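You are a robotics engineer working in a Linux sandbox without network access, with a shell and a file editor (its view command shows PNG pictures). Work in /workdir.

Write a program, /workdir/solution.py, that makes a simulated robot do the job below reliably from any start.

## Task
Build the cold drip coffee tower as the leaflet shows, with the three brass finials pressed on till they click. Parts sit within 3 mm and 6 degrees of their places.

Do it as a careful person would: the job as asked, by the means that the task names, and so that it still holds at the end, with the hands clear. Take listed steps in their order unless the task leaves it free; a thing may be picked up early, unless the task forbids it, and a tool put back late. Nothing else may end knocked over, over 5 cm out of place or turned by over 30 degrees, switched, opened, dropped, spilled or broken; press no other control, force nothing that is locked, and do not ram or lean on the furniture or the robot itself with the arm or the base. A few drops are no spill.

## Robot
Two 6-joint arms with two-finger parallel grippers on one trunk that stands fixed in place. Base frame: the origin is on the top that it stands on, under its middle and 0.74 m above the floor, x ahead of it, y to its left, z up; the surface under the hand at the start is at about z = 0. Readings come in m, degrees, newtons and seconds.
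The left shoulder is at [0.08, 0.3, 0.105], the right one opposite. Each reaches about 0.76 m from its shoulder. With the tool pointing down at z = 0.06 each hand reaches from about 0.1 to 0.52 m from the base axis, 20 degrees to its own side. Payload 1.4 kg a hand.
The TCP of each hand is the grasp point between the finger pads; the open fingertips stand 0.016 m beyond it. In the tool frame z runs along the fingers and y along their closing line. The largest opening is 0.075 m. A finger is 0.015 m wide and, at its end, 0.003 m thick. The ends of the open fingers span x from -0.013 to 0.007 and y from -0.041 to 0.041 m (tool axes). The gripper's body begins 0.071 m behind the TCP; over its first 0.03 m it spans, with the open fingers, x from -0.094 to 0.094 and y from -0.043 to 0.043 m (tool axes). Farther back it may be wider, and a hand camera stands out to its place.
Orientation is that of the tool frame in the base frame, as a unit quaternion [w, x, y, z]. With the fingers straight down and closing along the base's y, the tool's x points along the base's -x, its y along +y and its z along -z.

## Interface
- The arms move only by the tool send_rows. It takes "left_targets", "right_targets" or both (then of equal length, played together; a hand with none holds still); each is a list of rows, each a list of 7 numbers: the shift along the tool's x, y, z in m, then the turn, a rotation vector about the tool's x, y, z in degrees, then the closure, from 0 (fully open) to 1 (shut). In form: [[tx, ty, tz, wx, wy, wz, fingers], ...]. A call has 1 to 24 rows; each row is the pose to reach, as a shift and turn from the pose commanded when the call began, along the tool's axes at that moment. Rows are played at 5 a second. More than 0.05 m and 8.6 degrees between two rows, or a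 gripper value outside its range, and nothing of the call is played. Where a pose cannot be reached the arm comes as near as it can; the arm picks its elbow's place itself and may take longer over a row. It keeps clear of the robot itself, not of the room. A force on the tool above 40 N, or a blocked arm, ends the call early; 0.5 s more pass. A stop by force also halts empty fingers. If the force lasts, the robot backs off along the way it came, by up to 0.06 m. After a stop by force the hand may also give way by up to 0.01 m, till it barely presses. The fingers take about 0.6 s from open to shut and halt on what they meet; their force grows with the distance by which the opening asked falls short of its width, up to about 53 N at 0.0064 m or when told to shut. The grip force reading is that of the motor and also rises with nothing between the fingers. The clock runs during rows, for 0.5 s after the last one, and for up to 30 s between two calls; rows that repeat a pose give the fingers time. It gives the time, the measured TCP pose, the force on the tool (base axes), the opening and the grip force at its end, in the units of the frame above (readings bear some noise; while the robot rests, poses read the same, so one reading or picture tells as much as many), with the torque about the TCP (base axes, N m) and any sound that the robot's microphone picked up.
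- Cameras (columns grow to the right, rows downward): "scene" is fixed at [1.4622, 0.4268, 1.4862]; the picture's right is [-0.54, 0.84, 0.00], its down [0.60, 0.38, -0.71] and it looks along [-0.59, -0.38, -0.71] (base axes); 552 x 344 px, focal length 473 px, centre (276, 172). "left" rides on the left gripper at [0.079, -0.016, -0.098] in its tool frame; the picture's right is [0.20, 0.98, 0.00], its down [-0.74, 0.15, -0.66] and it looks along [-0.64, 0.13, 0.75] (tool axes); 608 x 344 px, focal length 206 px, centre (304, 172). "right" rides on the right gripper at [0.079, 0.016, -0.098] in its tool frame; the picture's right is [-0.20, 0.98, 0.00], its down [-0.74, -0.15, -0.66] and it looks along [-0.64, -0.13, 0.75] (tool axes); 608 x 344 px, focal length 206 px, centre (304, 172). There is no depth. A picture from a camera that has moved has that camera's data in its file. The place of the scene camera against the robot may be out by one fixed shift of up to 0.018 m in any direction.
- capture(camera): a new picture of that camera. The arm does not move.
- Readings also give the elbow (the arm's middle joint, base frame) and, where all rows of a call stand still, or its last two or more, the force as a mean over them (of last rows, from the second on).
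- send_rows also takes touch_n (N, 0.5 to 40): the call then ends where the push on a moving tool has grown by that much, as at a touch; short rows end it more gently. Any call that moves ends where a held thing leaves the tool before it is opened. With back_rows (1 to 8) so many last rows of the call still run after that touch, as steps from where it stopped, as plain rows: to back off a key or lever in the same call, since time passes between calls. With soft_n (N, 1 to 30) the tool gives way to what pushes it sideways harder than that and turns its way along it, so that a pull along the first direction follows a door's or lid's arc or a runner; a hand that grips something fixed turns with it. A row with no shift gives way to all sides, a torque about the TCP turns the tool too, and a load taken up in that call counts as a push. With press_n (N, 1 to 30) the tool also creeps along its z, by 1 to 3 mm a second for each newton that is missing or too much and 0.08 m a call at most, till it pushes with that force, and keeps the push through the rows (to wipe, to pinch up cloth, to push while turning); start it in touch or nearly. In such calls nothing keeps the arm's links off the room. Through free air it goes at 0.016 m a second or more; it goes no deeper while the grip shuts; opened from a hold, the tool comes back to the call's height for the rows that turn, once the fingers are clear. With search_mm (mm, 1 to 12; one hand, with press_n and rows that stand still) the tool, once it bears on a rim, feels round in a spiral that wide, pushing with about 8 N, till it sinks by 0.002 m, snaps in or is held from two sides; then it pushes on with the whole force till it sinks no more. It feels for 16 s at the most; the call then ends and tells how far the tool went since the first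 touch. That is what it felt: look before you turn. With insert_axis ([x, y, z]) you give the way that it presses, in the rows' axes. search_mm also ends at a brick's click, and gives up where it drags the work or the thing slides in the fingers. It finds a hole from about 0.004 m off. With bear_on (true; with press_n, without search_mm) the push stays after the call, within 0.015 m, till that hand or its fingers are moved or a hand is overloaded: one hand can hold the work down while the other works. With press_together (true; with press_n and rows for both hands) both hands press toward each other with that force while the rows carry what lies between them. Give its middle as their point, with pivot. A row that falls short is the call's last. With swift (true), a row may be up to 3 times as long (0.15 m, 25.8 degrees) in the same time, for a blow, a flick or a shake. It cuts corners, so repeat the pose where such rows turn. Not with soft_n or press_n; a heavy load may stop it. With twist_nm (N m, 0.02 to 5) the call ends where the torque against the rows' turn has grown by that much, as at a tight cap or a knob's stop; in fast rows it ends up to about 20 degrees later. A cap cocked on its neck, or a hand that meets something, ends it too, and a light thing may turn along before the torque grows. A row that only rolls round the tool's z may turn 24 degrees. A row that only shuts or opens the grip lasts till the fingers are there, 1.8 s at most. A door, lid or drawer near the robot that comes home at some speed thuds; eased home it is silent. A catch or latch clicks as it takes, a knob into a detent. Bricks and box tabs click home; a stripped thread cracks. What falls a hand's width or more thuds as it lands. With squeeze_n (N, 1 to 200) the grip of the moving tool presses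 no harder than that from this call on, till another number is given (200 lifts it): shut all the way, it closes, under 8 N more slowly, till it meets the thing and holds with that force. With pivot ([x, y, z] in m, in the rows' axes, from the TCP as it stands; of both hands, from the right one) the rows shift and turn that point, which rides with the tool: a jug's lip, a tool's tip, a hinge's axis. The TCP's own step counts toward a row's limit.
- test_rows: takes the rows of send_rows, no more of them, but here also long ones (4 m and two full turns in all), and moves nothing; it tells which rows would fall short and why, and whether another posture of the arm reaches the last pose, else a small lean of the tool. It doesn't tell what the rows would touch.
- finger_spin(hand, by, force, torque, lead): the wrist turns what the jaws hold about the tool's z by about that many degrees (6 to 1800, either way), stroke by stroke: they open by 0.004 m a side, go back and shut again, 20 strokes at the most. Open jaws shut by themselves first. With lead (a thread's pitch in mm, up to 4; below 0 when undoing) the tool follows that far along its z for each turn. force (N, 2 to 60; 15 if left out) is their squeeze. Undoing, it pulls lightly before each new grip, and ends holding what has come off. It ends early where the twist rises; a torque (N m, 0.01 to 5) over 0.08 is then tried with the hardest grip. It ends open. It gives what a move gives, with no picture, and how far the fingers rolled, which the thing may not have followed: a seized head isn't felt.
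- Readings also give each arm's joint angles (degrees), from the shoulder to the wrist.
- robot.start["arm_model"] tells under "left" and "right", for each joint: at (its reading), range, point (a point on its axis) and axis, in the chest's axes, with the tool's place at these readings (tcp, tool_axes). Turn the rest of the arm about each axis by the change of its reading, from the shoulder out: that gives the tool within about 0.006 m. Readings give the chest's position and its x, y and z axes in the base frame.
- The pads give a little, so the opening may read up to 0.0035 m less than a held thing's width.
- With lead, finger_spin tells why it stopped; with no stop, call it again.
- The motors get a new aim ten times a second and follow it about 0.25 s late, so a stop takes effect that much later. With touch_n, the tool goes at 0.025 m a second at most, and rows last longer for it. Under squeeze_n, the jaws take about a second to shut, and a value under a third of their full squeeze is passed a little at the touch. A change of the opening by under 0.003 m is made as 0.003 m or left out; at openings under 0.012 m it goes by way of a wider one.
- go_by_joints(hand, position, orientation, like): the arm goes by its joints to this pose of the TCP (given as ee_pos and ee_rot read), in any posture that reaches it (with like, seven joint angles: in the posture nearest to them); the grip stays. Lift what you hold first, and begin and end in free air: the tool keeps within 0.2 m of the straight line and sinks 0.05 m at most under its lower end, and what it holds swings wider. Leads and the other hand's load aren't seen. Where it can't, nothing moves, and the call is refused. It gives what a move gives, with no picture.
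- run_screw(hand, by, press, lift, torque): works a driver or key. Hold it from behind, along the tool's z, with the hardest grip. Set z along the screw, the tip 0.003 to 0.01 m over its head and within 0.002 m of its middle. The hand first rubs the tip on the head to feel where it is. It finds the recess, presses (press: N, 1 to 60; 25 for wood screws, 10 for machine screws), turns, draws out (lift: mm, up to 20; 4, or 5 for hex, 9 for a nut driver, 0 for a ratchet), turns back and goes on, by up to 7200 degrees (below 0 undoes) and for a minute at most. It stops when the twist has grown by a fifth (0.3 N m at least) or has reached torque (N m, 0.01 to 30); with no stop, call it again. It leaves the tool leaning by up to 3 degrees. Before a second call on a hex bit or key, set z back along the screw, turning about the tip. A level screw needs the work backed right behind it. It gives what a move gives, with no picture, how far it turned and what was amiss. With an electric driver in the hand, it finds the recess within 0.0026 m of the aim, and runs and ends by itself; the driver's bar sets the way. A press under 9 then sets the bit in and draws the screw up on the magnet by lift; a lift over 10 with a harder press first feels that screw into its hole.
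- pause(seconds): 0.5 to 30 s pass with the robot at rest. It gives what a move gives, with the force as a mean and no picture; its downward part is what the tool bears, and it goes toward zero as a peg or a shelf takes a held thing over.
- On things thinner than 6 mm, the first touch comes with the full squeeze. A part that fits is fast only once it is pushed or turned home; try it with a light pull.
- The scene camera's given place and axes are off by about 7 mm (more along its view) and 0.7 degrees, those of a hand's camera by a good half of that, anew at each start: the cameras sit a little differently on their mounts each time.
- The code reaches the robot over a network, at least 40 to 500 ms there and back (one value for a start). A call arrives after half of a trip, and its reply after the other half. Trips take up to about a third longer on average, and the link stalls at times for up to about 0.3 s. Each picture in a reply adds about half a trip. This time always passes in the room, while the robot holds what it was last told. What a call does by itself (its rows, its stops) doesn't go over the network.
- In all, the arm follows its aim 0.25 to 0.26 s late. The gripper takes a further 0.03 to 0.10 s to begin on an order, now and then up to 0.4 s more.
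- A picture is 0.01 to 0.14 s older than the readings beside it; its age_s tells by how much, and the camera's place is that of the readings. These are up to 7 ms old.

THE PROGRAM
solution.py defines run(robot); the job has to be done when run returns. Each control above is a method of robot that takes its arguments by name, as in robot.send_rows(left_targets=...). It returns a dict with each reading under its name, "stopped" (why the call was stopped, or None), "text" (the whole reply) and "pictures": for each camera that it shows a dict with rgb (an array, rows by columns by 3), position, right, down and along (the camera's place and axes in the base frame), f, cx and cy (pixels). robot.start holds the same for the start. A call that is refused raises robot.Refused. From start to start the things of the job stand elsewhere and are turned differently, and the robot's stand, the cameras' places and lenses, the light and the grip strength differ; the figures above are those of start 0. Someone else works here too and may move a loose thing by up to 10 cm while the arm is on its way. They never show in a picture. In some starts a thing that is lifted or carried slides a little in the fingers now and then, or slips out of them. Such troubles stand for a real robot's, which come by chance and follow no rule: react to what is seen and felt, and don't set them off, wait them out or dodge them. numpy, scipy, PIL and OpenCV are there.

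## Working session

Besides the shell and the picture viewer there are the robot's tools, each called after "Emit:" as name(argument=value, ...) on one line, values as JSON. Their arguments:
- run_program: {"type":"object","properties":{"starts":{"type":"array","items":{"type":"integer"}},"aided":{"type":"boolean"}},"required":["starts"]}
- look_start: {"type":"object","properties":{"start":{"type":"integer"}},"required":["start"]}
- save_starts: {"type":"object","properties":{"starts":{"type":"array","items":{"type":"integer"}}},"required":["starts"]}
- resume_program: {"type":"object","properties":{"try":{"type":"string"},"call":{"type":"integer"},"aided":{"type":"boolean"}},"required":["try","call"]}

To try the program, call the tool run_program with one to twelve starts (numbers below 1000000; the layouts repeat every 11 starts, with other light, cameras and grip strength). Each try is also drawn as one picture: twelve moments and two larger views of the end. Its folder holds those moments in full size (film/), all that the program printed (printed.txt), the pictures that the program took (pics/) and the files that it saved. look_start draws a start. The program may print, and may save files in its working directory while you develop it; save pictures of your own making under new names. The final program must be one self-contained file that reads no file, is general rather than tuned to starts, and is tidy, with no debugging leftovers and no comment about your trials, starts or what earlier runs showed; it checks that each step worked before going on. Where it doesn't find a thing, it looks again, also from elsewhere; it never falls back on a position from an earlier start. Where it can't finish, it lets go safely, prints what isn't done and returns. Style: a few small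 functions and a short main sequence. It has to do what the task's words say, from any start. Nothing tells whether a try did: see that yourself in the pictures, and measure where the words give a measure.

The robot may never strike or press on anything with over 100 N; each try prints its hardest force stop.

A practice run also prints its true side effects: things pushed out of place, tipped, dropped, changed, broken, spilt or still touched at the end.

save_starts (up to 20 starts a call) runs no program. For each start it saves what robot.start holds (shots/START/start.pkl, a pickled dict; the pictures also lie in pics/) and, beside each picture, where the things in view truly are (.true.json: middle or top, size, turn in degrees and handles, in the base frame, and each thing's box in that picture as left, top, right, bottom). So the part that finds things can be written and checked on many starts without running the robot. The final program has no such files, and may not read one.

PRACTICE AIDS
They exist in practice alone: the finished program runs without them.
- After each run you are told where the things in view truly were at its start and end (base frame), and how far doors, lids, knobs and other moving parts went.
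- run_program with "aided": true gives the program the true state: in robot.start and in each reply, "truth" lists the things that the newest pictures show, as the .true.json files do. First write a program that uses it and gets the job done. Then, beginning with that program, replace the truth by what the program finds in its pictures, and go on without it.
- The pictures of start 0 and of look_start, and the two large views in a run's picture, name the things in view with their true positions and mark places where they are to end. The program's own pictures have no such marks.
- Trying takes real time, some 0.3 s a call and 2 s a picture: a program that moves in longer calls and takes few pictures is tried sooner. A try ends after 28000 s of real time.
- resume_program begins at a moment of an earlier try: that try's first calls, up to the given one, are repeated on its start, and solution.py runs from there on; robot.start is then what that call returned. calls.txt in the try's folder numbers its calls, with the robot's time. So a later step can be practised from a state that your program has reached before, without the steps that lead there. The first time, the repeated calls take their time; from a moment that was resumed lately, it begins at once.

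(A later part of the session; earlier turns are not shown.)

View /workdir/v/a.png

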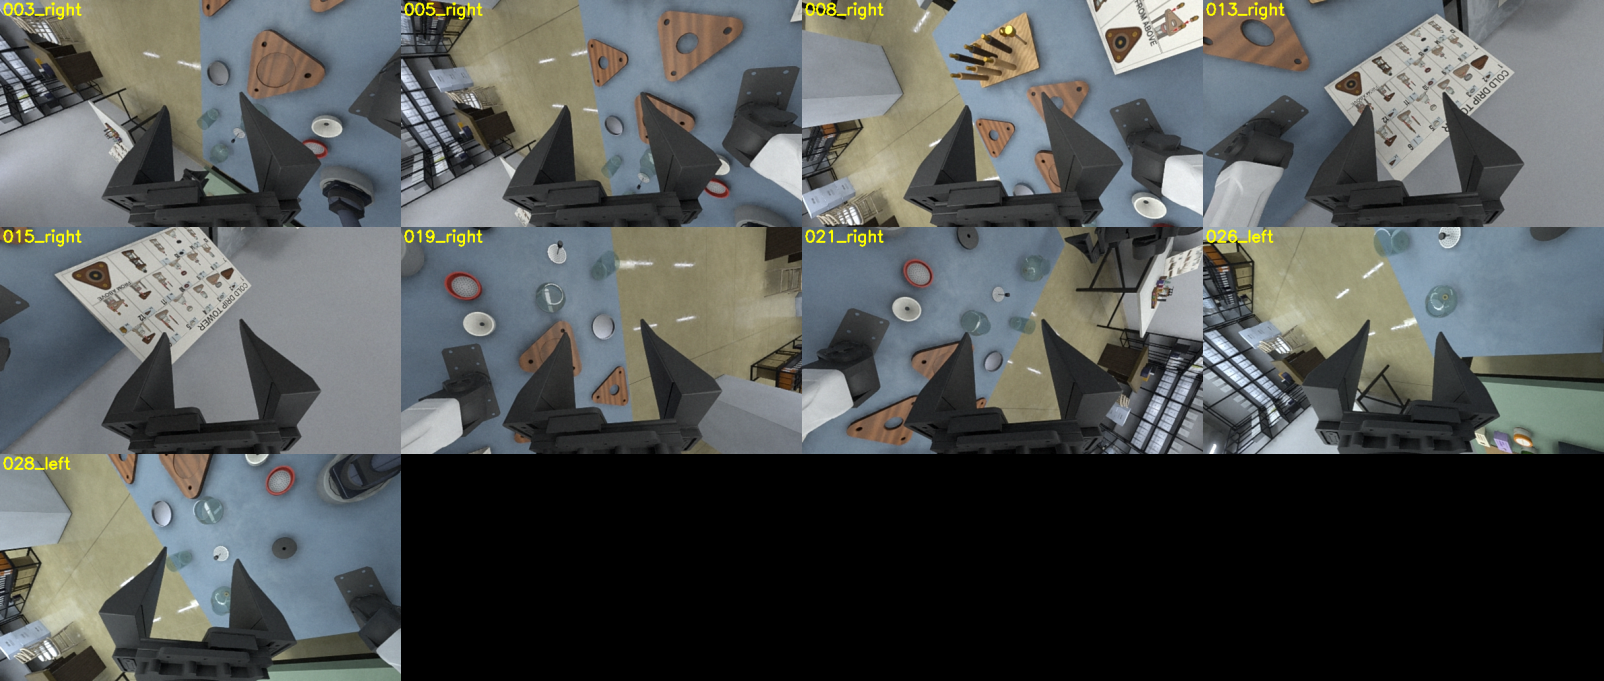

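```bash
cd /workdir; ls; wc -l src/*; cat src/p8*
```

```text
__pycache__
dev
pics
runs
say.txt
shots
solution.py
src
start0
v
  154 src/p1_frames.py
  174 src/p2_shapes.py
  214 src/p3_belief.py
  223 src/p4_vision.py
  208 src/p5_scene.py
  104 src/p6_motion.py
  224 src/p7_finding.py
  446 src/p8_skills.py
  161 src/p9_main.py
 1908 total
# ---------------------------------------------------------------- picking

# In millimetres: the grasp's offset from the part's axis, the height of the fingertips on the part,
# the width held and the opening to come and go with; then the tool's tilts to choose from, and how far
# the pads keep back so that a finger in a round hole bears on both its edges.
Grip = collections.namedtuple('Grip', 'offset tips width opening tilts back', defaults=[0])
GRIPS = {
    'base': Grip(-51.6, 19.5, 19, 36, (0, 10)),
    'drip dish': Grip(40, 6.5, 1.5, 22, (10, 20, 0)),
    'carafe': Grip(0, 77, 46, 70, (20, 30, 10)),
    'funnel': Grip(0, 10, 52, 75, (20, 10, 30, 0)),
    'pale post': Grip(0, 100, 18, 38, (25, 32, 40, 50)),
    'shelf': Grip(-37.2, 2, 35.5, 49, (25, 30, 35, 40, 43), 2.2),
    'coffee cylinder': Grip(0, 70, 56, 75, (35, 45, 55)),
    'filter': Grip(0, 50, 12, 24, (36, 40, 44)),
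    'spreader': Grip(0, 7, 56, 75, (35, 40, 45)),
    'dark post': Grip(0, 70, 18, 38, (35, 42, 50, 60)),
    'finial': Grip(0, 5, 20, 38, (55, 52, 48)),
    'globe': Grip(0, 84, 48, 72, (58, 54, 64)),
    'lid': Grip(0, 7, 54, 75, (52, 50, 47)),
    'needle': Grip(0, 106, 20, 38, (80, 85, 76)),
}
PAD = 0.009  # from the TCP to the middle of the pads
SLIDE = np.r_[0.0025, 0, 0.0025, 0, 0.06, 0]  # the spread of a slide, in the tool's axes
LIFT = 0.015  # how far the hand and its load keep over a part as they come and go


def grasp(kind, side, tilt):
    """The tool's frame in the part's."""
    grip = GRIPS[kind]
    height = (grip.tips + 7 * np.cos(np.radians(tilt)) + 6.3 * np.sin(np.radians(tilt))) * MM
    return shift(grip.offset * MM, -np.sign(side) * grip.back * MM, height) @ pointing(side, tilt) @ shift(z=-PAD)


def holds(kind, pose):
    """The holds to choose from on a part that stands or lies in this pose, the handiest first.

    On a fallen part the last ones have the hand the other way round, and serve only to lay it down better.
    """
    grip, sides = GRIPS[kind], (90, -90)[:1 + bool(GRIPS[kind].offset)]
    if lean(pose) < 30:
        return [grasp(kind, side, tilt) for tilt in (*grip.tilts, 15, 2) for side in sides]
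    return [grasp(kind, side, tilt) @ shift(z=-0.002) @ turn('z', roll) for side in sides
            for roll, tilts in ((0, (55, 62, 70, 80, 85, 90)), (180, (90, 130, 140))) for tilt in tilts]


def clearance(kind, pose):
    """How far the open fingers must rise to be clear of a part in this pose."""
    return (carry(pose, SHAPES[kind].corners) - carry(pose, [[0, 0, GRIPS[kind].tips * MM]]))[:, 2].max() + 0.004


def open_space(scene, kind, *touched):
    """The room as the right arm meets it with its fingers opened for a part."""
    return Space(scene, scene.arms['right'], touched, [(jaws(GRIPS[kind].opening * MM), np.eye(4))])


def hover_height(kind):
    """How far a part keeps over its seat's mouth until it is seen not to have slid askew."""
    return LIFT + 0.3 * SHAPES[kind].high[0]


def easiest(space, kind, pose, hold, depth=0.01, mouth=None):
    """How easily a part in this pose is reached with this hold, there and straight above, and in which spin.

    Up to the depth the tool should keep its tilt, and its camera should see the mouth, if there is one.
    """
    heights = np.array([0, depth + 0.004, max(depth + hover_height(kind), clearance(kind, pose) + LIFT)])
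    upright = shift(z=heights) @ (pose @ spins(kind))[:, None] @ hold
    tools = space.arm.relieved(upright, upright)
    tipped = np.degrees(norm((tools - upright)[:, 1, :3, 2], axis=1))
    strain = np.nan_to_num(norm((space.arm.reach(tools[:, 0])[:, 4:] - [90, 0]) / 90, axis=1))
    ease = np.minimum(space.ease(tools), 1.2 - tipped / 5) * (1 - 0.1 * strain)
    if mouth is not None:
        cameras = space.arm.camera_at(tools[:, 1])
        for number in np.flatnonzero(ease > 0):
            seen = (off_centre(cameras[number, None], mouth)[0] < 1.1
                    and space.open_view(cameras[number, :3, 3], mouth, 0.01, space.touched))
            ease[number] *= 1 if seen else 0.7
    return ease.max(), spins(kind)[ease.argmax()]


def easiest_at(scene, seat, hold):
    return easiest(open_space(scene, seat.kind, seat.holder), seat.kind, seat.pose, hold, seat.depth, seat.mouth)


def choose(scene, parts, seat):
    """The part to take and the hold on it that suit both the pick and the seat, or else the pick alone."""
    options, first = [], seat.kind == 'shelf' and min(parts, key=lambda part: norm(part.pose[:2, 3] - SHOULDER))
    for rank, hold in enumerate(holds(seat.kind, parts[0].pose)):
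        placing, _ = easiest_at(scene, seat, hold)
        for part in parts:
            picking, spin = easiest(open_space(scene, part.kind, part, part.parent), part.kind, part.pose, hold)
            ease = min(1.5 * picking, placing) * (1 - 0.04 * rank / (1 + bool(GRIPS[part.kind].offset)))
            if picking > 0:
                options.append((max(ease, 0) + 0.05 * picking + (part is first and ease > 0.3), part, spin, hold, 180 - lean(hold), picking, placing))
    if not options:
        parts[0].root.lose()
        raise Trouble(f'there is no way to hold the {seat.kind}')
    _, part, spin, hold, *info = max(options, key=lambda option: option[0])
    say('choose', seat.kind, np.array(info), part.pose[:3, 3], round(lean(part.pose)))
    part.rest = part.rest @ spin
    return part, hold


def follow_slide(scene, views, part):
    """Tries whether the held part has clearly slid along the jaws' faces, and raises if that has tipped it."""
    before, trials = scene.belief.mean[part.slot].copy(), []
    weights = np.sqrt([len(view.contour(part)[0]) + 1 for view in views])
    for angle in (None, 0, -9, 9, -18, 18, -27, 27):
        with scene.belief.trial():
            if angle is not None:
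                scene.belief.mean[part.slot][4] += np.radians(angle)
                part.loosen(SLIDE)
            shares = np.nan_to_num([view.fit(part, need=0.3) for view in views], nan=0.5)
            twist = scene.belief.mean[part.slot] - before
        tipped = abs(twist[4]) > np.radians(7)
        handicap = (1 + tipped) * (angle is not None) / norm(weights)
        trials.append((np.average(shares, weights=weights) - handicap, twist, tipped))
        if angle is None and shares.min() > 0.68:
            break
    merit, twist, tipped = max(trials, key=lambda trial: trial[0])
    say('slide?', np.round([trial[0] for trial in trials], 2), np.degrees(twist[4]).round(1)) if merit > trials[0][0] or tipped else None
    if merit > 0.35 and (tipped or merit > trials[0][0]):
        scene.belief.mean[part.slot] += twist
        part.loosen(SLIDE)
        if tipped:
            raise Trouble(f'the {part.kind} has slid in the fingers')


def observe(scene, thing, hands=('right',), need=0.45, part=None):
    """Takes pictures and fits a thing, then the part in or just out of the hand, then whatever else is near.

    The plainest piece of what the thing is built into goes first, so that the rest is sought close by. The right
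    camera judges the part's distance poorly, so that is left to the left one as far as it looks from the side.
    Returns the best share found of the outline of each thing in sight.
    """
    right, views, shares = scene.arms['right'], [look(scene, scene.arms[hand]) for hand in hands], {}
    near = [other for other in scene.things
            if other.known and other is not part and norm(other.pose[:3, 3] - thing.pose[:3, 3]) < 0.22]
    pile, leaders = [other for other in near if other.root is thing.root], {}

    def fit(view, other, need):
        share = view.fit(other, need)
        if share >= shares.get(other, 0):
            shares[other] = share
        DEV.setdefault('shares', {})[view.arm.hand, other] = share  # DEV

    for view in views:
        view.fit(view.arm.fingers)
        leaders[view] = max(pile, key=lambda other: (view.contour(other)[3] != GLASS).sum())
        for other in dict.fromkeys([leaders[view], thing]):
            fit(view, other, need if other in (thing, thing.root) else 0.55)
        if view.arm is not right:
            view.fit(right.fingers, need=0.6)
    if right.load and len(views) > 1:
        follow_slide(scene, views, right.load)
    for view in views:
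        if part:
            own, other = (unit(part.middle - arm.camera.pose[:3, 3]) for arm in (right, view.arm))
            part.loosen_along(0.002 * own * (1 - (own @ other) ** 2) * (len(view.contour(part)[0]) >= 5))
            fit(view, part, 0.35)
        for other in near:
            if other not in (leaders[view], thing):
                fit(view, other, 0.65)
    return shares


def take_hold(scene, part, hold):
    """Brings the open fingers down round a part, checking on the way that it is there, and shuts them."""
    arm, grip, top = scene.arms['right'], GRIPS[part.kind], clearance(part.kind, part.pose)
    above = shift(z=top + LIFT) @ part.pose @ hold
    set_jaws(scene, arm, grip.opening * MM)
    travel(scene, arm, arm.reach(arm.relieved(above, above)))
    part.root.loosen(spread(5, 0, 0, 2.5) if part.root.kind == 'rack' else spread(2, 0, 0, 1))
    sure = 0.4 if part.hints or part.root.hints or part.kind == 'needle' else 0.52
    for heights, need in (((top + LIFT, top / 2 + 0.003), sure), ((top / 2, 0), 0.25)):
        part.loosen(spread(1.5 if part.root is part else 0.7, 0, 0, 0))
        shares = observe(scene, part, need=max(need, 0.4))
        say('pick', np.round([shares.get(part.root, np.nan), shares.get(part, np.nan)], 2), (to_twist(inv(part.pose) @ arm.pose @ inv(hold)) * 1000).round(1))
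        if shares.get(part, 1) < need or part.root.kind == 'rack' and shares.get(part.root, 1) < 0.35:
            (part if part.built or shares.get(part.root, 0) > 0.5 else part.root).lose()
            raise Trouble(f'the {part.kind} is not where it was')
        for height, within in zip(heights, (0.005, 0.0012 + heights[1] / 4)):
            rest = settle(scene, arm, arm.fingers, shift(z=height) @ part.pose @ hold, within)
            if rest > within + 0.006:
                raise Trouble(f'the hand does not get to the {part.kind}')
    if rest > within:
        push(scene, arm, part.middle, np.zeros(3))
    set_jaws(scene, arm, 0)
    say('closed', arm.opening, (to_twist(inv(part.pose) @ arm.pose @ inv(hold)) * 1000).round(1))
    if abs(arm.opening - grip.width * MM) > min(0.005, grip.width * MM * 0.3 + 0.0025) or arm.opening < 0.0008:
        let_go(scene, part)
        part.lose()
        raise Trouble(f'the fingers have missed the {part.kind}')


def let_go(scene, part):
    """Opens the fingers and lifts them clear of the part."""
    arm = scene.arms['right']
    arm.load = None
    set_jaws(scene, arm, GRIPS[part.kind].opening * MM)
    settle(scene, arm, arm.fingers, shift(z=clearance(part.kind, part.pose) + LIFT) @ arm.pose, 0.004, 0.006)


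def withdraw(scene):
    """Lifts the right hand straight up until its load, or else its fingers, are clear of everything."""
    arm, rises = scene.arms['right'], np.arange(0.01, 0.125, 0.004)
    thing = arm.load or arm.fingers
    clear = scene.gap(thing, shift(z=rises) @ thing.pose) > 0.008
    goal = shift(z=rises[clear.argmax()] + 0.01) @ arm.pose
    glide(scene, arm, arm.relieved(goal, goal), 0.004)


def pick(scene, part, hold):
    """Lifts a part. The jaws centre it between them and leave it as it is along their faces."""
    arm, pad = scene.arms['right'], shift(z=PAD)
    take_hold(scene, part, hold)
    off = to_twist(inv(arm.pose @ pad) @ part.pose @ hold @ pad) * [1, 0, 1, 0, 1, 0]
    arm.load, arm.width, part.hints = part, arm.opening, [part.pose]
    pivot = arm.pose @ pad
    part.put(arm.fingers, pivot @ from_twist(off) @ inv(hold @ pad), spread(1.5, 1.5, 1.5, 1.5), pivot)
    withdraw(scene)
    shares = observe(scene, part)
    say('lifted', arm.opening, round(shares.get(part, -1), 2), (scene.belief.mean[part.slot] * 1000).round(1))


def free_place(scene, part, seat):
    """A free place to lay the held part, where it lay or among the others; if possible one that suits its seat."""
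    space, hold, options = open_space(scene, part.kind), inv(part.pose) @ scene.arms['right'].pose, []
    spots = np.r_[RANDOM.dirichlet([0.5] * 3, 300)[:, None] @ RANDOM.choice(scene.ground, (300, 3)),
                  RANDOM.normal(part.hints[0][:2, 3], 0.005, (60, 1, 2))][:, 0]
    for rest in rests(part.kind):
        wanted = [other for other in holds(part.kind, rest)
                  if seat.holder.known and easiest_at(scene, seat, other)[0] > 0.1]
        poses = shift(*spots.T) @ turn('z', RANDOM.uniform(0, 360, len(spots))) @ rest
        gaps = np.minimum(scene.gap(part, poses), RANDOM.uniform(0.025, 0.026, len(spots)))
        for number in np.argsort(-gaps)[:min(200 // len(rests(part.kind)), sum(gaps > 0.008))]:
            ease, spin = easiest(space, part.kind, shift(z=0.006) @ poses[number], hold)
            if ease > 0.2:
                onward = max([easiest(space, part.kind, poses[number], other)[0] for other in wanted], default=0)
                options.append((min(ease, 0.7) + 2 * np.clip(onward, 0, 0.9) + 20 * gaps[number] - lean(rest) / 360,
                                poses[number] @ spin))
    if not options:
        raise Trouble(f'there is no place to lay the {part.kind}')
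    say('free place', len(options), max(options, key=lambda option: option[0])[0])
    return max(options, key=lambda option: option[0])[1]


def set_down(scene, seat):
    """Lays the held part on the table."""
    arm = scene.arms['right']
    part, pose = arm.load, free_place(scene, arm.load, seat)
    above = shift(z=hover_height(part.kind)) @ pose
    travel(scene, arm, arm.reach(arm.relieved(above @ inv(part.pose) @ arm.pose, above)))
    observe(scene, part)
    settle(scene, arm, part, shift(z=0.006) @ pose, 0.003)
    glide(scene, arm, shift(z=-0.011) @ arm.pose, 0.003)
    push(scene, arm, part.middle, np.zeros(3))
    part.put(scene.belief, pose, spread(6, 0, 0, 5), shift(*part.middle))
    let_go(scene, part)
    shares = observe(scene, part)
    say('laid', shares.get(part), part.pose[:3, 3], lean(part.pose))


# ---------------------------------------------------------------- placing

PECKS = [0, 0, *(0.0016 * np.exp(2j * np.pi * np.arange(5) / 5)), *(0.003 * np.exp(2j * np.pi * np.arange(0.5, 6) / 6))]


def misfit(part, seat):
    """The part's foot in the seat's frame."""
    return (inv(seat.pose) @ part.pose)[:3, 3]


def watch(scene, part, seat, spin, across):
    """Brings the left camera, if it can, to where it sees the seat's mouth and is out of the right arm's way."""
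    arm, watcher, expected = scene.arms['right'], scene.arms['left'], []
    for height in (0, max(clearance(part.kind, seat.pose) + LIFT, seat.depth + hover_height(part.kind))):
        tool = shift(z=height) @ seat.pose @ spin @ inv(part.pose) @ arm.pose
        real = arm.physical(arm.reach(arm.relieved(tool, tool)))
        expected += arm.bodies(real, [(jaws(GRIPS[part.kind].opening * MM), np.eye(4))])[1:]
    space, distance = Space(scene, watcher, expected=expected), min(0.14 + part.shape.radius, 0.19)
    with contextlib.suppress(Unreachable):
        posture = viewpoint(space, seat.mouth, distance, 28, across, part.shape.high[0] + 0.01, [part, seat.holder])
        travel(scene, watcher, posture)


def inspect(scene, part, seat, tag=''):
    """Looks at a part and its holder with both hands' cameras."""
    DEV['shares'] = {}  # DEV
    shares, right = observe(scene, seat.holder, MIRROR, part=part), scene.arms['right']
    rel = adjoint(inv(shift(*seat.mouth))) @ (part.jacobian - seat.holder.jacobian)
    say(tag, np.round([DEV['shares'].get((h, t), np.nan) for h in MIRROR for t in (seat.holder, part)], 2), (misfit(part, seat) * 1000).round(1), round(lean(inv(seat.pose) @ part.pose), 1), 'sd', (1000 * np.sqrt(np.diag(rel @ scene.belief.cov @ rel.T))[:3]).round(1), 'lag', (right.command - right.joints).round(1))
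    return shares


def doubt(part, seat):
    """The level direction in which the part's foot is least surely known against its seat, times that spread."""
    effect = (adjoint(inv(shift(*part.pose[:3, 3]))) @ (part.jacobian - seat.holder.jacobian))[:2]
    variance, axes = np.linalg.eigh(effect @ part.belief.cov @ effect.T)
    return axes[:, 1] * np.sqrt(variance[1])


def hover(scene, part, seat, spin):
    """Carries the part over its seat and measures both afresh, since either may have shifted on the way."""
    arm, above = scene.arms['right'], seat.pose @ shift(z=seat.depth + hover_height(part.kind)) @ spin
    travel(scene, arm, arm.reach(arm.relieved(above @ inv(part.pose) @ arm.pose, above)))
    watch(scene, part, seat, spin, seat.mouth - arm.camera.pose[:3, 3])
    part.loosen(spread(2.5, 2.5, 2, 2))
    tower = [thing for thing in scene.things if thing.built and thing.known]
    for thing in tower:
        thing.loosen(spread(0.3, 0.1, 0.1, 0.2))
    shares = inspect(scene, part, seat, 'hover')
    if shares.get(seat.holder, 0) < 0.35:
        seat.holder.loosen(spread(2, 1, 1, 1))
        if max([shares[thing] for thing in tower if thing in shares], default=1) < 0.45:
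            seat.holder.root.lose()
        raise Trouble(f'the {seat.holder.kind} is not where it was')
    fallen = [post for post in scene.every('pale post', 'dark post')
              if post.parent is seat.holder and shares.get(post, 1) < 0.25]
    if fallen and part.kind == 'shelf':
        set_down(scene, seat)
        for post in fallen:
            post.built = None
            post.lose()
        raise Trouble('a post is missing')


def lower(scene, part, seat, aim):
    """Lowers the part into its seat, a deep one in stages; returns whether it got there."""
    arm = scene.arms['right']
    for height in [*np.arange(seat.depth - 0.011, 0.01, -0.03), 0]:
        goal = seat.pose @ shift(z=height - 0.0015) @ aim
        glide(scene, arm, arm.relieved(goal @ inv(part.pose) @ arm.pose, goal), 0.003)
        part.loosen(spread(0.5, 0.5, 0.5, 0.5))
        seat.holder.loosen(spread(1.5 if seat.holder.kind == 'carafe' else 0.3, 0, 0, 0))
        inspect(scene, part, seat, 'down')
        if not seat.holds(part, height):
            return False
    return True


def insert(scene, part, seat, spin):
    """Lines the part up over its seat and lowers it; where it lands on the rim, tries again a little to one side."""
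    arm, drift = scene.arms['right'], np.zeros(2)
    for attempt, peck in enumerate(PECKS):
        aim = shift(*np.array([peck.real, peck.imag]) - drift) @ spin
        if attempt == 1:
            watch(scene, part, seat, spin, seat.mouth - scene.arms['left'].camera.pose[:3, 3])
        for _ in range(3):
            settle(scene, arm, part, seat.pose @ shift(z=seat.depth + 0.004) @ aim, 0.0008)
            shares = inspect(scene, part, seat, 'near')
            if norm(doubt(part, seat)) > 0.0011:
                watch(scene, part, seat, spin, doubt(part, seat))
                shares = inspect(scene, part, seat, 'near2')
            if norm(misfit(part, seat)[:2] - aim[:2, 3]) < 0.0009 or shares.get(part, 1) < 0.3:
                break
        if shares.get(part, 1) < 0.3:
            break
        start = misfit(part, seat)[:2]
        if lower(scene, part, seat, aim):
            return
        drift += (np.clip(misfit(part, seat)[:2] - start, -0.003, 0.003) - drift) / 2
        push(scene, arm, part.pose[:3, 3], np.zeros(3))
        settle(scene, arm, part, shift(z=0.005) @ part.pose, 0.002)
    withdraw(scene)
    set_down(scene, seat)
    raise Trouble(f'the {part.kind} does not go in')


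def centre(scene, part, seat):
    """Shifts the carafe, which has play in its dish, onto the tower's axis: by its neck or by the funnel in it."""
    arm, stack = scene.arms['right'], [part] + [seat.holder] * (part.kind == 'funnel')
    for _ in range(6):
        off = seat.holder.root.pose[:2, 3] - np.mean([thing.pose[:2, 3] for thing in stack], axis=0)
        say('centre', (off * 1000).round(1))
        if norm(off) < 0.001:
            break
        glide(scene, arm, shift(*off) @ arm.pose)
        stack[-1].loosen(spread(1, 0, 0.3, 0))
        inspect(scene, part, seat, 'centred')


def release(scene, part, seat):
    """Lets go of a part in its seat and makes sure that it stays down and upright."""
    part.put(seat.holder, seat.pose, spread(1.2, 2, 1.5, 1))
    let_go(scene, part)
    if inspect(scene, part, seat, 'after').get(part, 0) < 0.45:
        part.lose()
    if not part.known or not seat.holds(part, 0.001) or lean(part.pose) > 5:
        raise Trouble(f'the {part.kind} is not in its place')
    if part.kind != 'finial':
        scene.belief.measure(np.eye(len(scene.belief.mean))[part.slot][2:5] * [[1], [0.06], [0.06]],
                             -scene.belief.mean[part.slot][2:5] * [1, 0.06, 0.06], 0.0005)


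def place(scene, part, seat):
    """Puts the held part in its seat. If the hold does not allow it, lays it down to be taken anew."""
    ease, spin = easiest_at(scene, seat, inv(part.pose) @ scene.arms['right'].pose)
    if ease <= 0:
        set_down(scene, seat)
        raise Trouble(f'the {part.kind} needs another hold')
    hover(scene, part, seat, spin)
    insert(scene, part, seat, spin)
    if part.kind in ('carafe', 'funnel'):
        centre(scene, part, seat)
    release(scene, part, seat)


def pressing_hold(scene, part):
    """The hold on a seated finial that leaves the wrist the most room to press."""
    arm, space, options = scene.arms['right'], open_space(scene, part.kind, part, part.parent), []
    for tilt, spin in itertools.product(range(50, 76, 5), turn('z', np.arange(0, 360, 5))):
        tool = part.pose @ spin @ grasp(part.kind, 0, tilt)
        joints = arm.reach(tool)
        if arm.headroom(joints).min() > 5:
            give = yielding(arm, joints, part.pose[:3, 3], [0, 0, -1])[3]
            force = (LIMITS[1, 3] - arm.reading_for(joints)[3]) / give
            ease = space.ease(np.array([[tool, shift(z=clearance(part.kind, part.pose) + LIFT) @ tool]]))[0]
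            if ease > 0:
                merit = min(force / 24, 1) + 0.4 * min(ease, 0.7) - 0.001 * (tilt + abs(joints[4] - 90))
                options.append((merit, inv(part.pose) @ tool, tilt, force, ease))
    if not options:
        raise Trouble('there is no way to press the finial')
    say('pressing', np.array(max(options, key=lambda option: option[0])[2:]))
    return max(options, key=lambda option: option[0])[1]


def press_home(scene, part):
    """Takes a seated finial anew and presses it straight down, harder and harder, until it clicks."""
    arm, clicks = scene.arms['right'], scene.clicks
    if not part.known:
        raise Trouble('the finial is not on its post')
    take_hold(scene, part, pressing_hold(scene, part))
    for force in (5, 10, 14, 17, 20, 23, 26):
        reply = push(scene, arm, part.pose[:3, 3], [0, 0, -force])
        say('press', force, reply['right_ft_force'], (arm.pose[:3, 3] * 1000).round(1), arm.command.round(1), (arm.command - arm.joints).round(1))
        if scene.clicks > clicks:
            break
    for force in (force / 2, 2, 0):
        push(scene, arm, part.pose[:3, 3], [0, 0, -force])
    let_go(scene, part)
    if scene.clicks == clicks:
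        raise Trouble('the finial has not clicked')
```

```bash
cd /workdir; cat src/p9*
```

```text
# ---------------------------------------------------------------- the job

# What goes on what; in millimetres, the height of its foot over that of its holder, and how deep it engages.
Step = collections.namedtuple('Step', 'name kind on hole height depth')
STEPS = [
    Step('drip dish', 'drip dish', 'base', None, 19, 5),
    Step('carafe', 'carafe', 'drip dish', None, 3, 13),
    Step('funnel', 'funnel', 'carafe', None, 80, 8),
    *[Step(f'pale post {hole + 1}', 'pale post', 'base', hole, 10, 14) for hole in range(3)],
    Step('lower shelf', 'shelf', 'base', None, 149, 26),
    Step('coffee cylinder', 'coffee cylinder', 'lower shelf', None, -8, 20),
    Step('filter', 'filter', 'coffee cylinder', None, 24, 71),
    Step('spreader', 'spreader', 'coffee cylinder', None, 89, 6),
    *[Step(f'dark post {hole + 1}', 'dark post', 'lower shelf', hole, 12, 14) for hole in range(3)],
    Step('upper shelf', 'shelf', 'lower shelf', None, 127, 22),
    *[Step(f'finial {hole + 1}', 'finial', 'upper shelf', hole, 12, 10) for hole in range(3)],
    Step('globe', 'globe', 'upper shelf', None, -4, 16),
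    Step('lid', 'lid', 'globe', None, 92, 6),
    Step('needle', 'needle', 'lid', None, -87, 104),
]


class Seat:
    """The place where a part belongs, riding on its holder."""

    def __init__(self, holder, step):
        self.holder, self.kind, self.depth = holder, step.kind, step.depth * MM
        self.slack = np.clip(self.depth / 2, 0.003, 0.0055)  # how much too high a seated part may seem
        self.offset = shift(z=step.height * MM) @ (np.eye(4) if step.hole is None else HOLES[step.hole])

    @property
    def pose(self):
        return self.holder.pose @ self.offset

    @property
    def mouth(self):
        return (self.pose @ shift(z=self.depth))[:3, 3]

    def holds(self, part, height):
        """Whether a part is in the seat, and not beside it, down to about this height."""
        off = misfit(part, self)
        return off[2] < height + self.slack and norm(off[:2]) < 0.0036 + 2 * norm(doubt(part, self))


def roomier(scene, base):
    """A pose close to the base's own, and clear of other things, in which the arm is least cramped as it builds."""
    x, y, angle = np.mgrid[-0.045:0.046:0.005, -0.045:0.046:0.005, -24:25:4].reshape(3, -1)
    moved = np.hypot(x, y) + 0.0003 * abs(angle)
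    poses, moved = (shift(x, y) @ base.pose @ turn('z', angle))[moved < 0.046], moved[moved < 0.046]
    reach = norm((poses[:, None] @ [np.eye(4), *HOLES])[..., :2, 3] - SHOULDER, axis=-1)
    gap = np.concatenate([scene.gap(base, some) for some in np.array_split(poses, 50)])
    merit = np.minimum(reach[:, 1:].min(1), 0.19) + 0.5 * np.minimum(reach[:, 0], 0.235) - 0.15 * moved
    return poses[np.argmax(merit - 2 * np.maximum(0.02 - gap, 0))]


def drag(scene, base, goal):
    """Takes the base by the web on its leading side and draws it over the table."""
    arm, space, start, options = scene.arms['right'], open_space(scene, 'base', base), base.pose, []
    for spin, side, tilt in itertools.product(spins('base'), (90, -90), GRIPS['base'].tilts):
        hold = spin @ grasp('base', side, tilt)
        ease = space.ease(np.array([[shift(z=z) @ pose @ hold for pose in (start, goal) for z in (0, 0.025)]]))[0]
        leading = unit(hold[:2, 3]) @ unit((inv(start) @ goal)[:2, 3])
        options.append((min(ease, 1) + 0.3 * leading - 0.005 * tilt - 9 * (ease <= 0), hold))
    merit, hold = max(options, key=lambda option: option[0])
    say('drag', merit, start[:3, 3], to_twist(inv(start) @ goal))
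    take_hold(scene, base, hold)
    for share in np.linspace(0, 1, 2 + int(apart(start, goal) / 0.005))[1:]:
        eased = start @ from_twist(share * to_twist(inv(start) @ goal)) @ shift(z=0.003)
        settle(scene, arm, arm.fingers, eased @ hold, 0.004)
        say('dragging', round(share, 2), (to_twist(inv(goal @ hold) @ arm.pose) * 1000).round(1), arm.reply['right_ft_force'], arm.opening, (arm.command - arm.joints).round(1))
    push(scene, arm, goal[:3, 3], np.zeros(3))
    base.put(scene.belief, goal, spread(6, 0, 0, 6))
    let_go(scene, base)
    shares = observe(scene, base)
    say('dragged', shares.get(base), to_twist(inv(goal) @ base.pose))


def make_room(scene, seat):
    """Draws the base a little away from the right shoulder if need be, and numbers its holes, the nearest last."""
    base = seat.holder
    goal = roomier(scene, base)
    if apart(base.pose, goal) > 0.006:
        if scene.arms['right'].load:
            set_down(scene, seat)
        drag(scene, base, goal)
    base.rest = base.rest @ min(spins('base'), key=lambda spin: norm((base.pose @ spin @ HOLES[2])[:2, 3] - SHOULDER))
    scene.site = base.pose


def seat_for(scene, step):
    return Seat(next(thing for thing in scene.things if thing.built == step.on), step)


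def build(scene, step):
    """Puts the step's part in its place, going on from wherever an earlier attempt has left things."""
    arm, seat = scene.arms['right'], seat_for(scene, step)
    parts = [thing for thing in scene.every(step.kind) if not thing.built]
    for thing in [seat.holder, *parts]:
        if not thing.known:
            relocate(scene, thing.root)
    park(scene, scene.arms['left'])
    if step is STEPS[0] and (scene.site is None or apart(seat.holder.pose, scene.site) > 0.02):
        make_room(scene, seat)
    if not arm.load:
        pick(scene, *choose(scene, [part for part in parts if part.hints][:1] or parts, seat))
    part = arm.load
    place(scene, part, seat)
    part.built = step.name


def build_up_to(scene, number):
    """Builds a step, and before it any earlier one whose part has gone missing."""
    for step in STEPS[:number + 1]:
        if not any(thing.built == step.name for thing in scene.things):
            build(scene, step)


def persist(scene, name, attempts, action, *arguments):
    """Tries an action until it works, drawing the hand back after each failure; returns whether it did."""
    arm = scene.arms['right']
    for _ in range(attempts):
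        try:
            action(scene, *arguments)
            return True
        except (Trouble, ValueError, scene.robot.Refused) as trouble:
            print(f'{name}: {trouble}')
            say('TROUBLE', name, trouble, _tb.format_exc() if isinstance(trouble, ValueError) else '')
        arm.loosen(3)
        with contextlib.suppress(Trouble, scene.robot.Refused):
            if not arm.load:
                set_jaws(scene, arm, arm.opening + 0.016 * (arm.closure == 1))
            withdraw(scene)
        if scene.knocks >= 3:
            break
    return False


def assemble(scene):
    """Takes the steps in their order for as long as they work; returns what is left undone."""
    undone = []
    for number, step in enumerate(STEPS):
        if any(thing.built == step.name for thing in scene.things): continue  # DEV
        dev_step(scene, number, step)  # DEV
        if not persist(scene, step.name, 8, build_up_to, number):
            if scene.arms['right'].load:
                persist(scene, 'laying down', 3, set_down, seat_for(scene, step))
            return undone + [later.name for later in STEPS[number:]]
        part = next(thing for thing in scene.things if thing.built == step.name)
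        if step.kind == 'finial' and not persist(scene, step.name, 3, press_home, part):
            undone.append('pressing ' + step.name)
    return undone


def run(robot):
    scene = Scene(robot)
    for hand, arm in scene.arms.items():
        View(scene, arm, robot.start['pictures'][hand]).fit(arm.fingers)
    undone = assemble(scene) if persist(scene, 'survey', 3, survey) else [step.name for step in STEPS]
    for arm in scene.arms.values():
        persist(scene, 'parking', 3, park, arm)
    print('Not done: ' + ', '.join(undone) if undone else 'The tower is built.')
```

```bash
cd /workdir; cat src/p5* src/p6*
```

```text
# ---------------------------------------------------------------- planning

KEEP_OUT = 0.032  # the arms refuse to come closer than this to the robot's other parts
LEVER = np.array([7, 7, 6, 4, 3, 2]) * MM  # about how far a degree of each joint moves the hand
# What stands on the table, in groups that are sought together; and what stands in the rack, and where.
INVENTORY = [['base', 'shelf', 'shelf'], ['rack', 'leaflet'], ['drip dish', 'funnel', 'filter', 'spreader', 'lid'],
             ['carafe', 'coffee cylinder', 'globe']]
STOCK = [(kind, shift(x, y, z))
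         for kind, y, z in (('dark post', 0, 0.022), ('pale post', 0.05, 0.008), ('finial', -0.05, 0.022))
         for x in (-0.026, 0.024, 0.074)] + [('needle', shift(-0.074, 0, 0.004))]


class Scene:
    def __init__(self, robot):
        self.robot, self.belief, self.site = robot, Belief(), None
        self.ground = []  # places that are known to be on the table
        self.clicks = self.knocks = 0
        self.arms = {hand: Arm(self.belief, hand, robot.start) for hand in MIRROR}
        self.mast = Mast(self.belief, robot.start['pictures']['scene'])
        self.safe_height = 0.27  # above all that may stand where it is not believed to
        self.things = [Thing(self.belief, kind) for kinds in INVENTORY for kind in kinds]
        rack, = self.every('rack')
        rack.put(self.belief, np.eye(4), np.zeros(6))
        for kind, offset in STOCK:
            self.things.append(Thing(self.belief, kind))
            self.things[-1].put(rack, offset, spread(1.5, 1, 1, 0))
        rack.parent = None

    def every(self, *kinds):
        return [thing for thing in self.things if thing.kind in kinds]

    def gap(self, thing, poses):
        """How far a thing would keep from all others in a pose, or in each of a stack of them."""
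        return np.min([other.shape.distance(carry(inv(other.pose) @ poses, thing.shape.dots)).min(-1)
                       for other in self.things if other.known and other is not thing], axis=0)

    def solids(self):
        """Owner, shape and pose of all that is known to stand in the room."""
        solids = [(thing, thing.shape, thing.pose) for thing in self.things if thing.known]
        for arm in self.arms.values():
            solids += [(arm, shape, pose) for shape, pose in arm.bodies(arm.physical(arm.true_joints))]
            solids += [(arm, STAND, MIRROR[arm.hand]), (arm.fingers, arm.fingers.shape, arm.pose)]
        return solids + [(None, POLE, np.eye(4))]


class Space:
    """The room as one arm meets it. What its tool carries may come as close as it likes to the things touched.

    What rides on a lost thing is avoided where it was last.
    """

    def __init__(self, scene, arm, touched=(), carried=None, expected=()):
        held = [(thing.shape, inv(arm.pose) @ thing.pose) for thing in (arm.fingers, arm.load) if thing]
        astray = [thing for thing in scene.things if not thing.known and thing.parent and thing.root.hints]
        self.arm, self.carried, self.safe_height = arm, carried or held, 0.2 if astray else scene.safe_height
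        solids = [solid for solid in scene.solids() if solid[0] not in (arm, arm.fingers, arm.load or arm)]
        solids += [(thing, thing.shape, thing.pose) for thing in astray]
        solids += [(None, shape, pose) for shape, pose in expected]
        self.owners, self.touched = [owner for owner, _, _ in solids], touched
        self.obstacles = [(shape, inv(pose)) for _, shape, pose in solids]
        self.balls = np.array([[*carry(pose, shape.middle[None])[0], shape.radius] for _, shape, pose in solids])
        self.robot = np.array([owner not in scene.things for owner in self.owners])
        self.untouched = np.array([owner not in touched for owner in self.owners])

    def nearest(self, shape, pose, gap, which, more=()):
        """Lowers the gap, for a stack of poses of a shape, to its distance from some of the obstacles."""
        middle = carry(pose, shape.middle[None])
        near = (norm(middle - self.balls[:, :3], axis=2) < self.balls[:, 3] + shape.radius + gap[:, None]).any(0)
        for solid, into in [*itertools.compress(self.obstacles, near & which), *more]:
            close = solid.box_distance(carry(into, middle)[:, 0]) < shape.radius + np.maximum(gap, 0)
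            if close.any():
                dots = carry((into @ pose)[close], shape.dots)
                gap[close] = np.minimum(gap[close], solid.distance(dots, np.maximum(gap[close, None], 1e-6)).min(1))
        return gap

    def gaps(self, joints):
        """For a stack of postures: the gap to the nearest thing (0.03 at most), and that to the table.

        The wrist also keeps away from the shoulder's axis, where the arm would swing round.
        """
        arm, real = self.arm, self.arm.physical(joints)
        bodies = arm.bodies(real, self.carried)
        gap = np.minimum(np.minimum(overhang(real), overhang(joints)) - 0.025, 0.03)
        for shape, pose in arm.bodies(real - arm.true_joints + arm.joints, self.carried):
            gap = self.nearest(shape, pose, gap + KEEP_OUT, self.robot) - KEEP_OUT
        own = [(STAND, MIRROR[arm.hand]), (bodies[0][0], inv(bodies[0][1]))]
        for number, (shape, pose) in enumerate(bodies):
            avoided = ~self.robot & (self.untouched | (number < len(LINKS)))
            gap = self.nearest(shape, pose, gap, avoided, own * (number > 1))
        return gap, np.min([carry(pose, shape.corners)[..., 2].min(1) for shape, pose in bodies[1:]], axis=0)

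    def ease(self, tools):
        """How easily rows of tool frames are reached: 1 or more is ample, below 0 is impossible."""
        joints = self.arm.reach(tools)
        ease = np.fmin(self.arm.headroom(joints).min(-1) / 2.5, (overhang(joints) - 0.02) / 0.06).min(1)
        if (ease > 0).any():
            gap, height = self.gaps(joints[ease > 0].reshape(-1, 6))
            least = np.minimum(gap, np.where(height > 0.001, np.inf, height - 0.001)).reshape(-1, tools.shape[1]).min(1)
            ease[ease > 0] = np.minimum(ease[ease > 0], least / 0.015)
        return np.minimum(ease, 1) + 0.1 * np.minimum(ease, 2)

    def open_view(self, eye, target, spare, unless=()):
        """Whether nothing but the things named stands between the eye and what lies within spare of the target."""
        line = np.linspace(eye, target + unit(eye - target) * spare, 40)
        near = (norm(line[:, None] - self.balls[:, :3], axis=2) < self.balls[:, 3]).any(0)
        near &= [owner not in unless for owner in self.owners]
        return all(solid.distance(carry(into, line)).min() > 0.004
                   for solid, into in itertools.compress(self.obstacles, near))


def off_centre(cameras, target):
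    """How far a point lies from the part of the picture that the fingers leave free; 1 is that part's border."""
    right, down, ahead = np.einsum('ni,nij->jn', unit(target - cameras[:, :3, 3]), cameras[:, :3, :3])
    return np.hypot(right / 0.75, (down + 0.33) / 0.28) + 9 * (ahead < 0)


def between(start, end, step):
    return np.linspace(start, end, 2 + int(norm((end - start) * LEVER) / step))


def route(space, start, goal):
    """Postures to pass through, well clear of things and, away from the ends, above all loose parts."""
    ends = np.array([start, goal])
    (end_gaps, end_heights), end_places = space.gaps(ends), space.arm.frames(ends)[6][:, :2, 3]

    def free_part(line):
        gap, height = space.gaps(line)
        away = norm((line[:, None] - ends) * LEVER, axis=2)
        aside = norm(space.arm.frames(line)[6][:, None, :2, 3] - end_places, axis=2)
        free = ((gap > np.minimum(0.027 * care, (end_gaps + 0.2 * care * away).min(1) - 0.001))
                & (height > np.minimum(space.safe_height, (end_heights + 0.7 * care * aside).min(1) - 0.003)))
        return line[:len(line) if free.all() else free.argmin()]

    def passable(first, last):
        line = between(first, last, 0.015)
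        return len(free_part(line[1::4])) == len(line[1::4]) and len(free_part(line)) == len(line)

    for care in (1, 0.6, 0.3):
        path = [start, goal] if passable(start, goal) else grow_trees(free_part, ends)
        if path:
            break
    else:
        raise Unreachable('no free way for the arm')
    for _ in range(40 * (len(path) > 2)):
        first, last = np.sort(RANDOM.choice(len(path) - 1, 2, replace=len(path) < 3))
        cut = [path[i] + (path[i + 1] - path[i]) * np.clip(RANDOM.uniform(-0.4, 1.4), 0, 1) for i in (first, last)]
        if first < last and passable(*cut):
            path = path[:first + 1] + cut + path[last + 1:]
            path = path[:1] + [joints for before, joints in zip(path, path[1:]) if norm(joints - before) > 1e-6]
    return path


def grow_trees(free_part, ends):
    """Grows a random tree from each end until the two meet; each node is the path that leads to it."""
    low = np.maximum(ends.min(0) - [35, 50, 60, 40, 25, 25], LIMITS[0] + 8)
    high = np.minimum(ends.max(0) + [35, 15, 25, 30, 25, 25], LIMITS[1] - 5)
    trees = [[[ends[0]]], [[ends[1]]]]
    for attempt in range(250):
        aim = RANDOM.uniform(low, high)
        for side, length in ((attempt % 2, 12), (1 - attempt % 2, None)):
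            nearest = min(trees[side], key=lambda path: norm((path[-1] - aim) * LEVER))
            line = between(nearest[-1], aim, 0.015)[1:]
            reached = free_part(line[:length])
            if not len(reached):
                break
            trees[side].append(nearest + [reached[-1]])
            if length is None and len(reached) == len(line):
                return trees[0][-1] + trees[1][-1][-2::-1]
            aim = reached[-1]
    return None


def viewpoint(space, target, distance, slope, across=None, spare=0.05, unless=()):
    """A posture from which the camera sees the target from about that far and at about that slope.

    The line of sight is square to the direction across, if one is given.
    """
    arm, found = space.arm, []
    low, high = np.array([[-120, -70, 25, -70, 28, -105], [150 if arm.hand == 'right' else 105, 70, 155, 84, 152, 105]])

    def seeing(joints):
        tools = arm.frames(joints)[6]
        cameras = arm.camera_at(tools)
        sight, astray = target - cameras[:, :3, 3], off_centre(cameras, target)
        cost = (2 * abs(np.log(norm(sight, axis=1) / distance)) + astray ** 2
                + abs(np.degrees(np.arcsin(-unit(sight)[:, 2])) - slope) / 25
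                + 0.6 * norm((joints - arm.true_joints) * LEVER, axis=1))
        if across is not None:
            cost += 1.5 * (unit(sight[:, :2]) @ unit(across[:2])) ** 2
        usable = (astray < 0.9) & (np.minimum(tools[:, 2, 3], cameras[:, 2, 3] - 0.02) > space.safe_height)
        order = np.argsort(cost)
        order = order[usable[order]]
        for first in range(0, min(len(order), 900), 60):
            some = order[first:first + 60]
            gap, height = space.gaps(joints[some])
            for index in some[(gap >= 0.025) & (height > space.safe_height) & (arm.headroom(joints[some]).min(1) > 1)]:
                if space.open_view(cameras[index, :3, 3], target, spare, unless):
                    yield joints[index]

    for scatter in (None, 14, 9, 5):
        trials = (RANDOM.choice(found, 4000) + RANDOM.normal(0, scatter, (4000, 6)) if found
                  else RANDOM.uniform(low, high, (30000, 6)))
        found = list(itertools.islice(seeing(np.clip([*found, *trials], low, high)), 12))
    if not found:
        raise Unreachable('no place to look from')
    return found[0]


# ---------------------------------------------------------------- moving

BACKLASH = np.array([0.17, 0.32, 0.36, 0.28, 0.2, 0.18])  # command that friction swallows when a joint reverses
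FULL_OPENING = 0.075
PARKED = np.array([-20, -25, 65, 78, 90, 0])


def row_length(joints):
    """The steps between postures, each as a share of the longest row that is used."""
    tools = forward('right', joints)[6]
    spin = np.degrees(Rotation.from_matrix((inv(tools[:-1]) @ tools[1:])[:, :3, :3]).magnitude())
    return np.maximum.reduce([norm(np.diff(tools[:, :3, 3], axis=0), axis=1) / 0.045, spin / 7.5,
                              abs(np.diff(joints, axis=0)).max(1) / 11])


def send(scene, arm, commands):
    """Plays a list of joint commands as rows, and raises if the arm is stopped or cannot follow."""
    line = np.array([arm.command, *commands])
    line = np.concatenate([np.linspace(start, end, 2 + int(length))[1:]
                           for start, end, length in zip(line, line[1:], row_length(line))])
    for batch in np.split(line, range(24, len(line), 24)):
        twists = map(to_twist, inv(forward(arm.hand, arm.command)[6]) @ forward(arm.hand, batch)[6])
        rows = [[*twist[:3].tolist(), *np.degrees(twist[3:]).tolist(), arm.closure] for twist in twists]
        reply = scene.robot.send_rows(**{arm.hand + '_targets': rows})
        for step in np.diff([arm.command, *batch], axis=0):
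            arm.way = np.where(abs(step) > 0.02, np.sign(step), arm.way)
        for each in scene.arms.values():
            each.read(reply)
        halted = reply['stopped'] or 'out of reach' in reply['text'] and 'the arm fell short'
        arm.command = arm.joints if halted else batch[-1]
        scene.clicks += any(sound in str(reply.get('heard')) for sound in ('snap', 'click'))
        scene.knocks += any(cause in str(reply['stopped']) for cause in ('blocked', 'force'))
        if arm.load and arm.opening < 0.5 * arm.width:
            arm.load.lose()
            arm.load, halted = None, 'the part has slipped out of the fingers'
        if halted:
            raise Trouble(halted)
    return reply


def travel(scene, arm, goal):
    """Takes the arm to a posture by a free way, slowly near both ends."""
    path = route(Space(scene, arm), arm.true_joints, goal)
    fine = np.concatenate([between(start, end, 0.002)[1:] for start, end in zip(path, path[1:])])
    step = row_length(np.array([path[0], *fine]))
    pace = np.minimum(0.22 + 0.3 * np.minimum(step.cumsum(), step.sum() - step.cumsum()), 0.8)
    rows = np.flatnonzero(np.diff(np.floor((step / pace).cumsum())))
    lag = arm.command - arm.joints - arm.way * BACKLASH / 2
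    arm.loosen(1)
    send(scene, arm, [arm.reading_for(fine[row]) + lag * (1 - row / len(fine)) for row in [*rows, len(fine) - 1]])


def park(scene, arm):
    """Folds the arm up high, turned to where it is clear of things."""
    postures = PARKED + np.outer([0, -25, 25, -50, 50], np.eye(6)[0])
    travel(scene, arm, postures[Space(scene, arm).gaps(postures)[0].argmax()])


def glide(scene, arm, tool, pace=0.008):
    """Moves the tool straight to a frame near by, allowing for the joints' friction."""
    twist = to_twist(inv(arm.pose) @ tool)
    count = 1 + int(max(norm(twist[:3]), 0.15 * norm(twist[3:])) / pace)
    line = arm.reach(np.array([arm.pose @ from_twist(twist * (row + 1) / count) for row in range(count)]))
    if np.isnan(line).any() or abs(np.diff([arm.true_joints, *line], axis=0)).max() > 25:
        raise Unreachable('out of reach')
    change = line - arm.true_joints
    reverses = (abs(change[-1]) > 0.12) & (np.sign(change[-1]) != arm.way)
    commands = arm.command + change + reverses * np.sign(change[-1]) * BACKLASH
    return send(scene, arm, np.clip(commands, LIMITS[0] + 0.1, LIMITS[1] - 0.1))


def settle(scene, arm, thing, goal, within, pace=0.008):
    """Glides until the fingers, or what they hold, are believed to stand in the goal frame; returns the rest."""
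    for glides_left in (3, 2, 1, 0):
        hold = inv(thing.pose) @ arm.pose
        tool = arm.relieved(goal @ hold, goal)
        rest = apart(thing.pose, tool @ inv(hold))
        if rest < within or not glides_left:
            return rest
        if norm(glide(scene, arm, tool, pace)[arm.hand + '_ft_force']) > 20:
            push(scene, arm, goal[:3, 3], np.zeros(3))
            raise Trouble('something is in the way')


def yielding(arm, joints, point, force):
    """How many degrees each soft joint gives as the tool presses on a point with this force."""
    return np.r_[force, np.cross(point, force)] @ joint_twists(arm.hand, arm.frames(joints)) / STIFFNESS


def push(scene, arm, point, force):
    """Sets the command so far beyond the readings that the tool presses on a point with this force."""
    command = np.clip(arm.joints + yielding(arm, arm.true_joints, point, force), LIMITS[0] + 0.1, LIMITS[1] - 0.1)
    return send(scene, arm, np.linspace(arm.command, command, 3 + int(abs(command - arm.command).max() / 2))[1:])


def set_jaws(scene, arm, opening):
    arm.closure = float(np.clip(1 - opening / FULL_OPENING, 0, 1))
    send(scene, arm, [arm.command] * 2)


def look(scene, arm):
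    return View(scene, arm, scene.robot.capture(camera=arm.hand)['pictures'][arm.hand])
```

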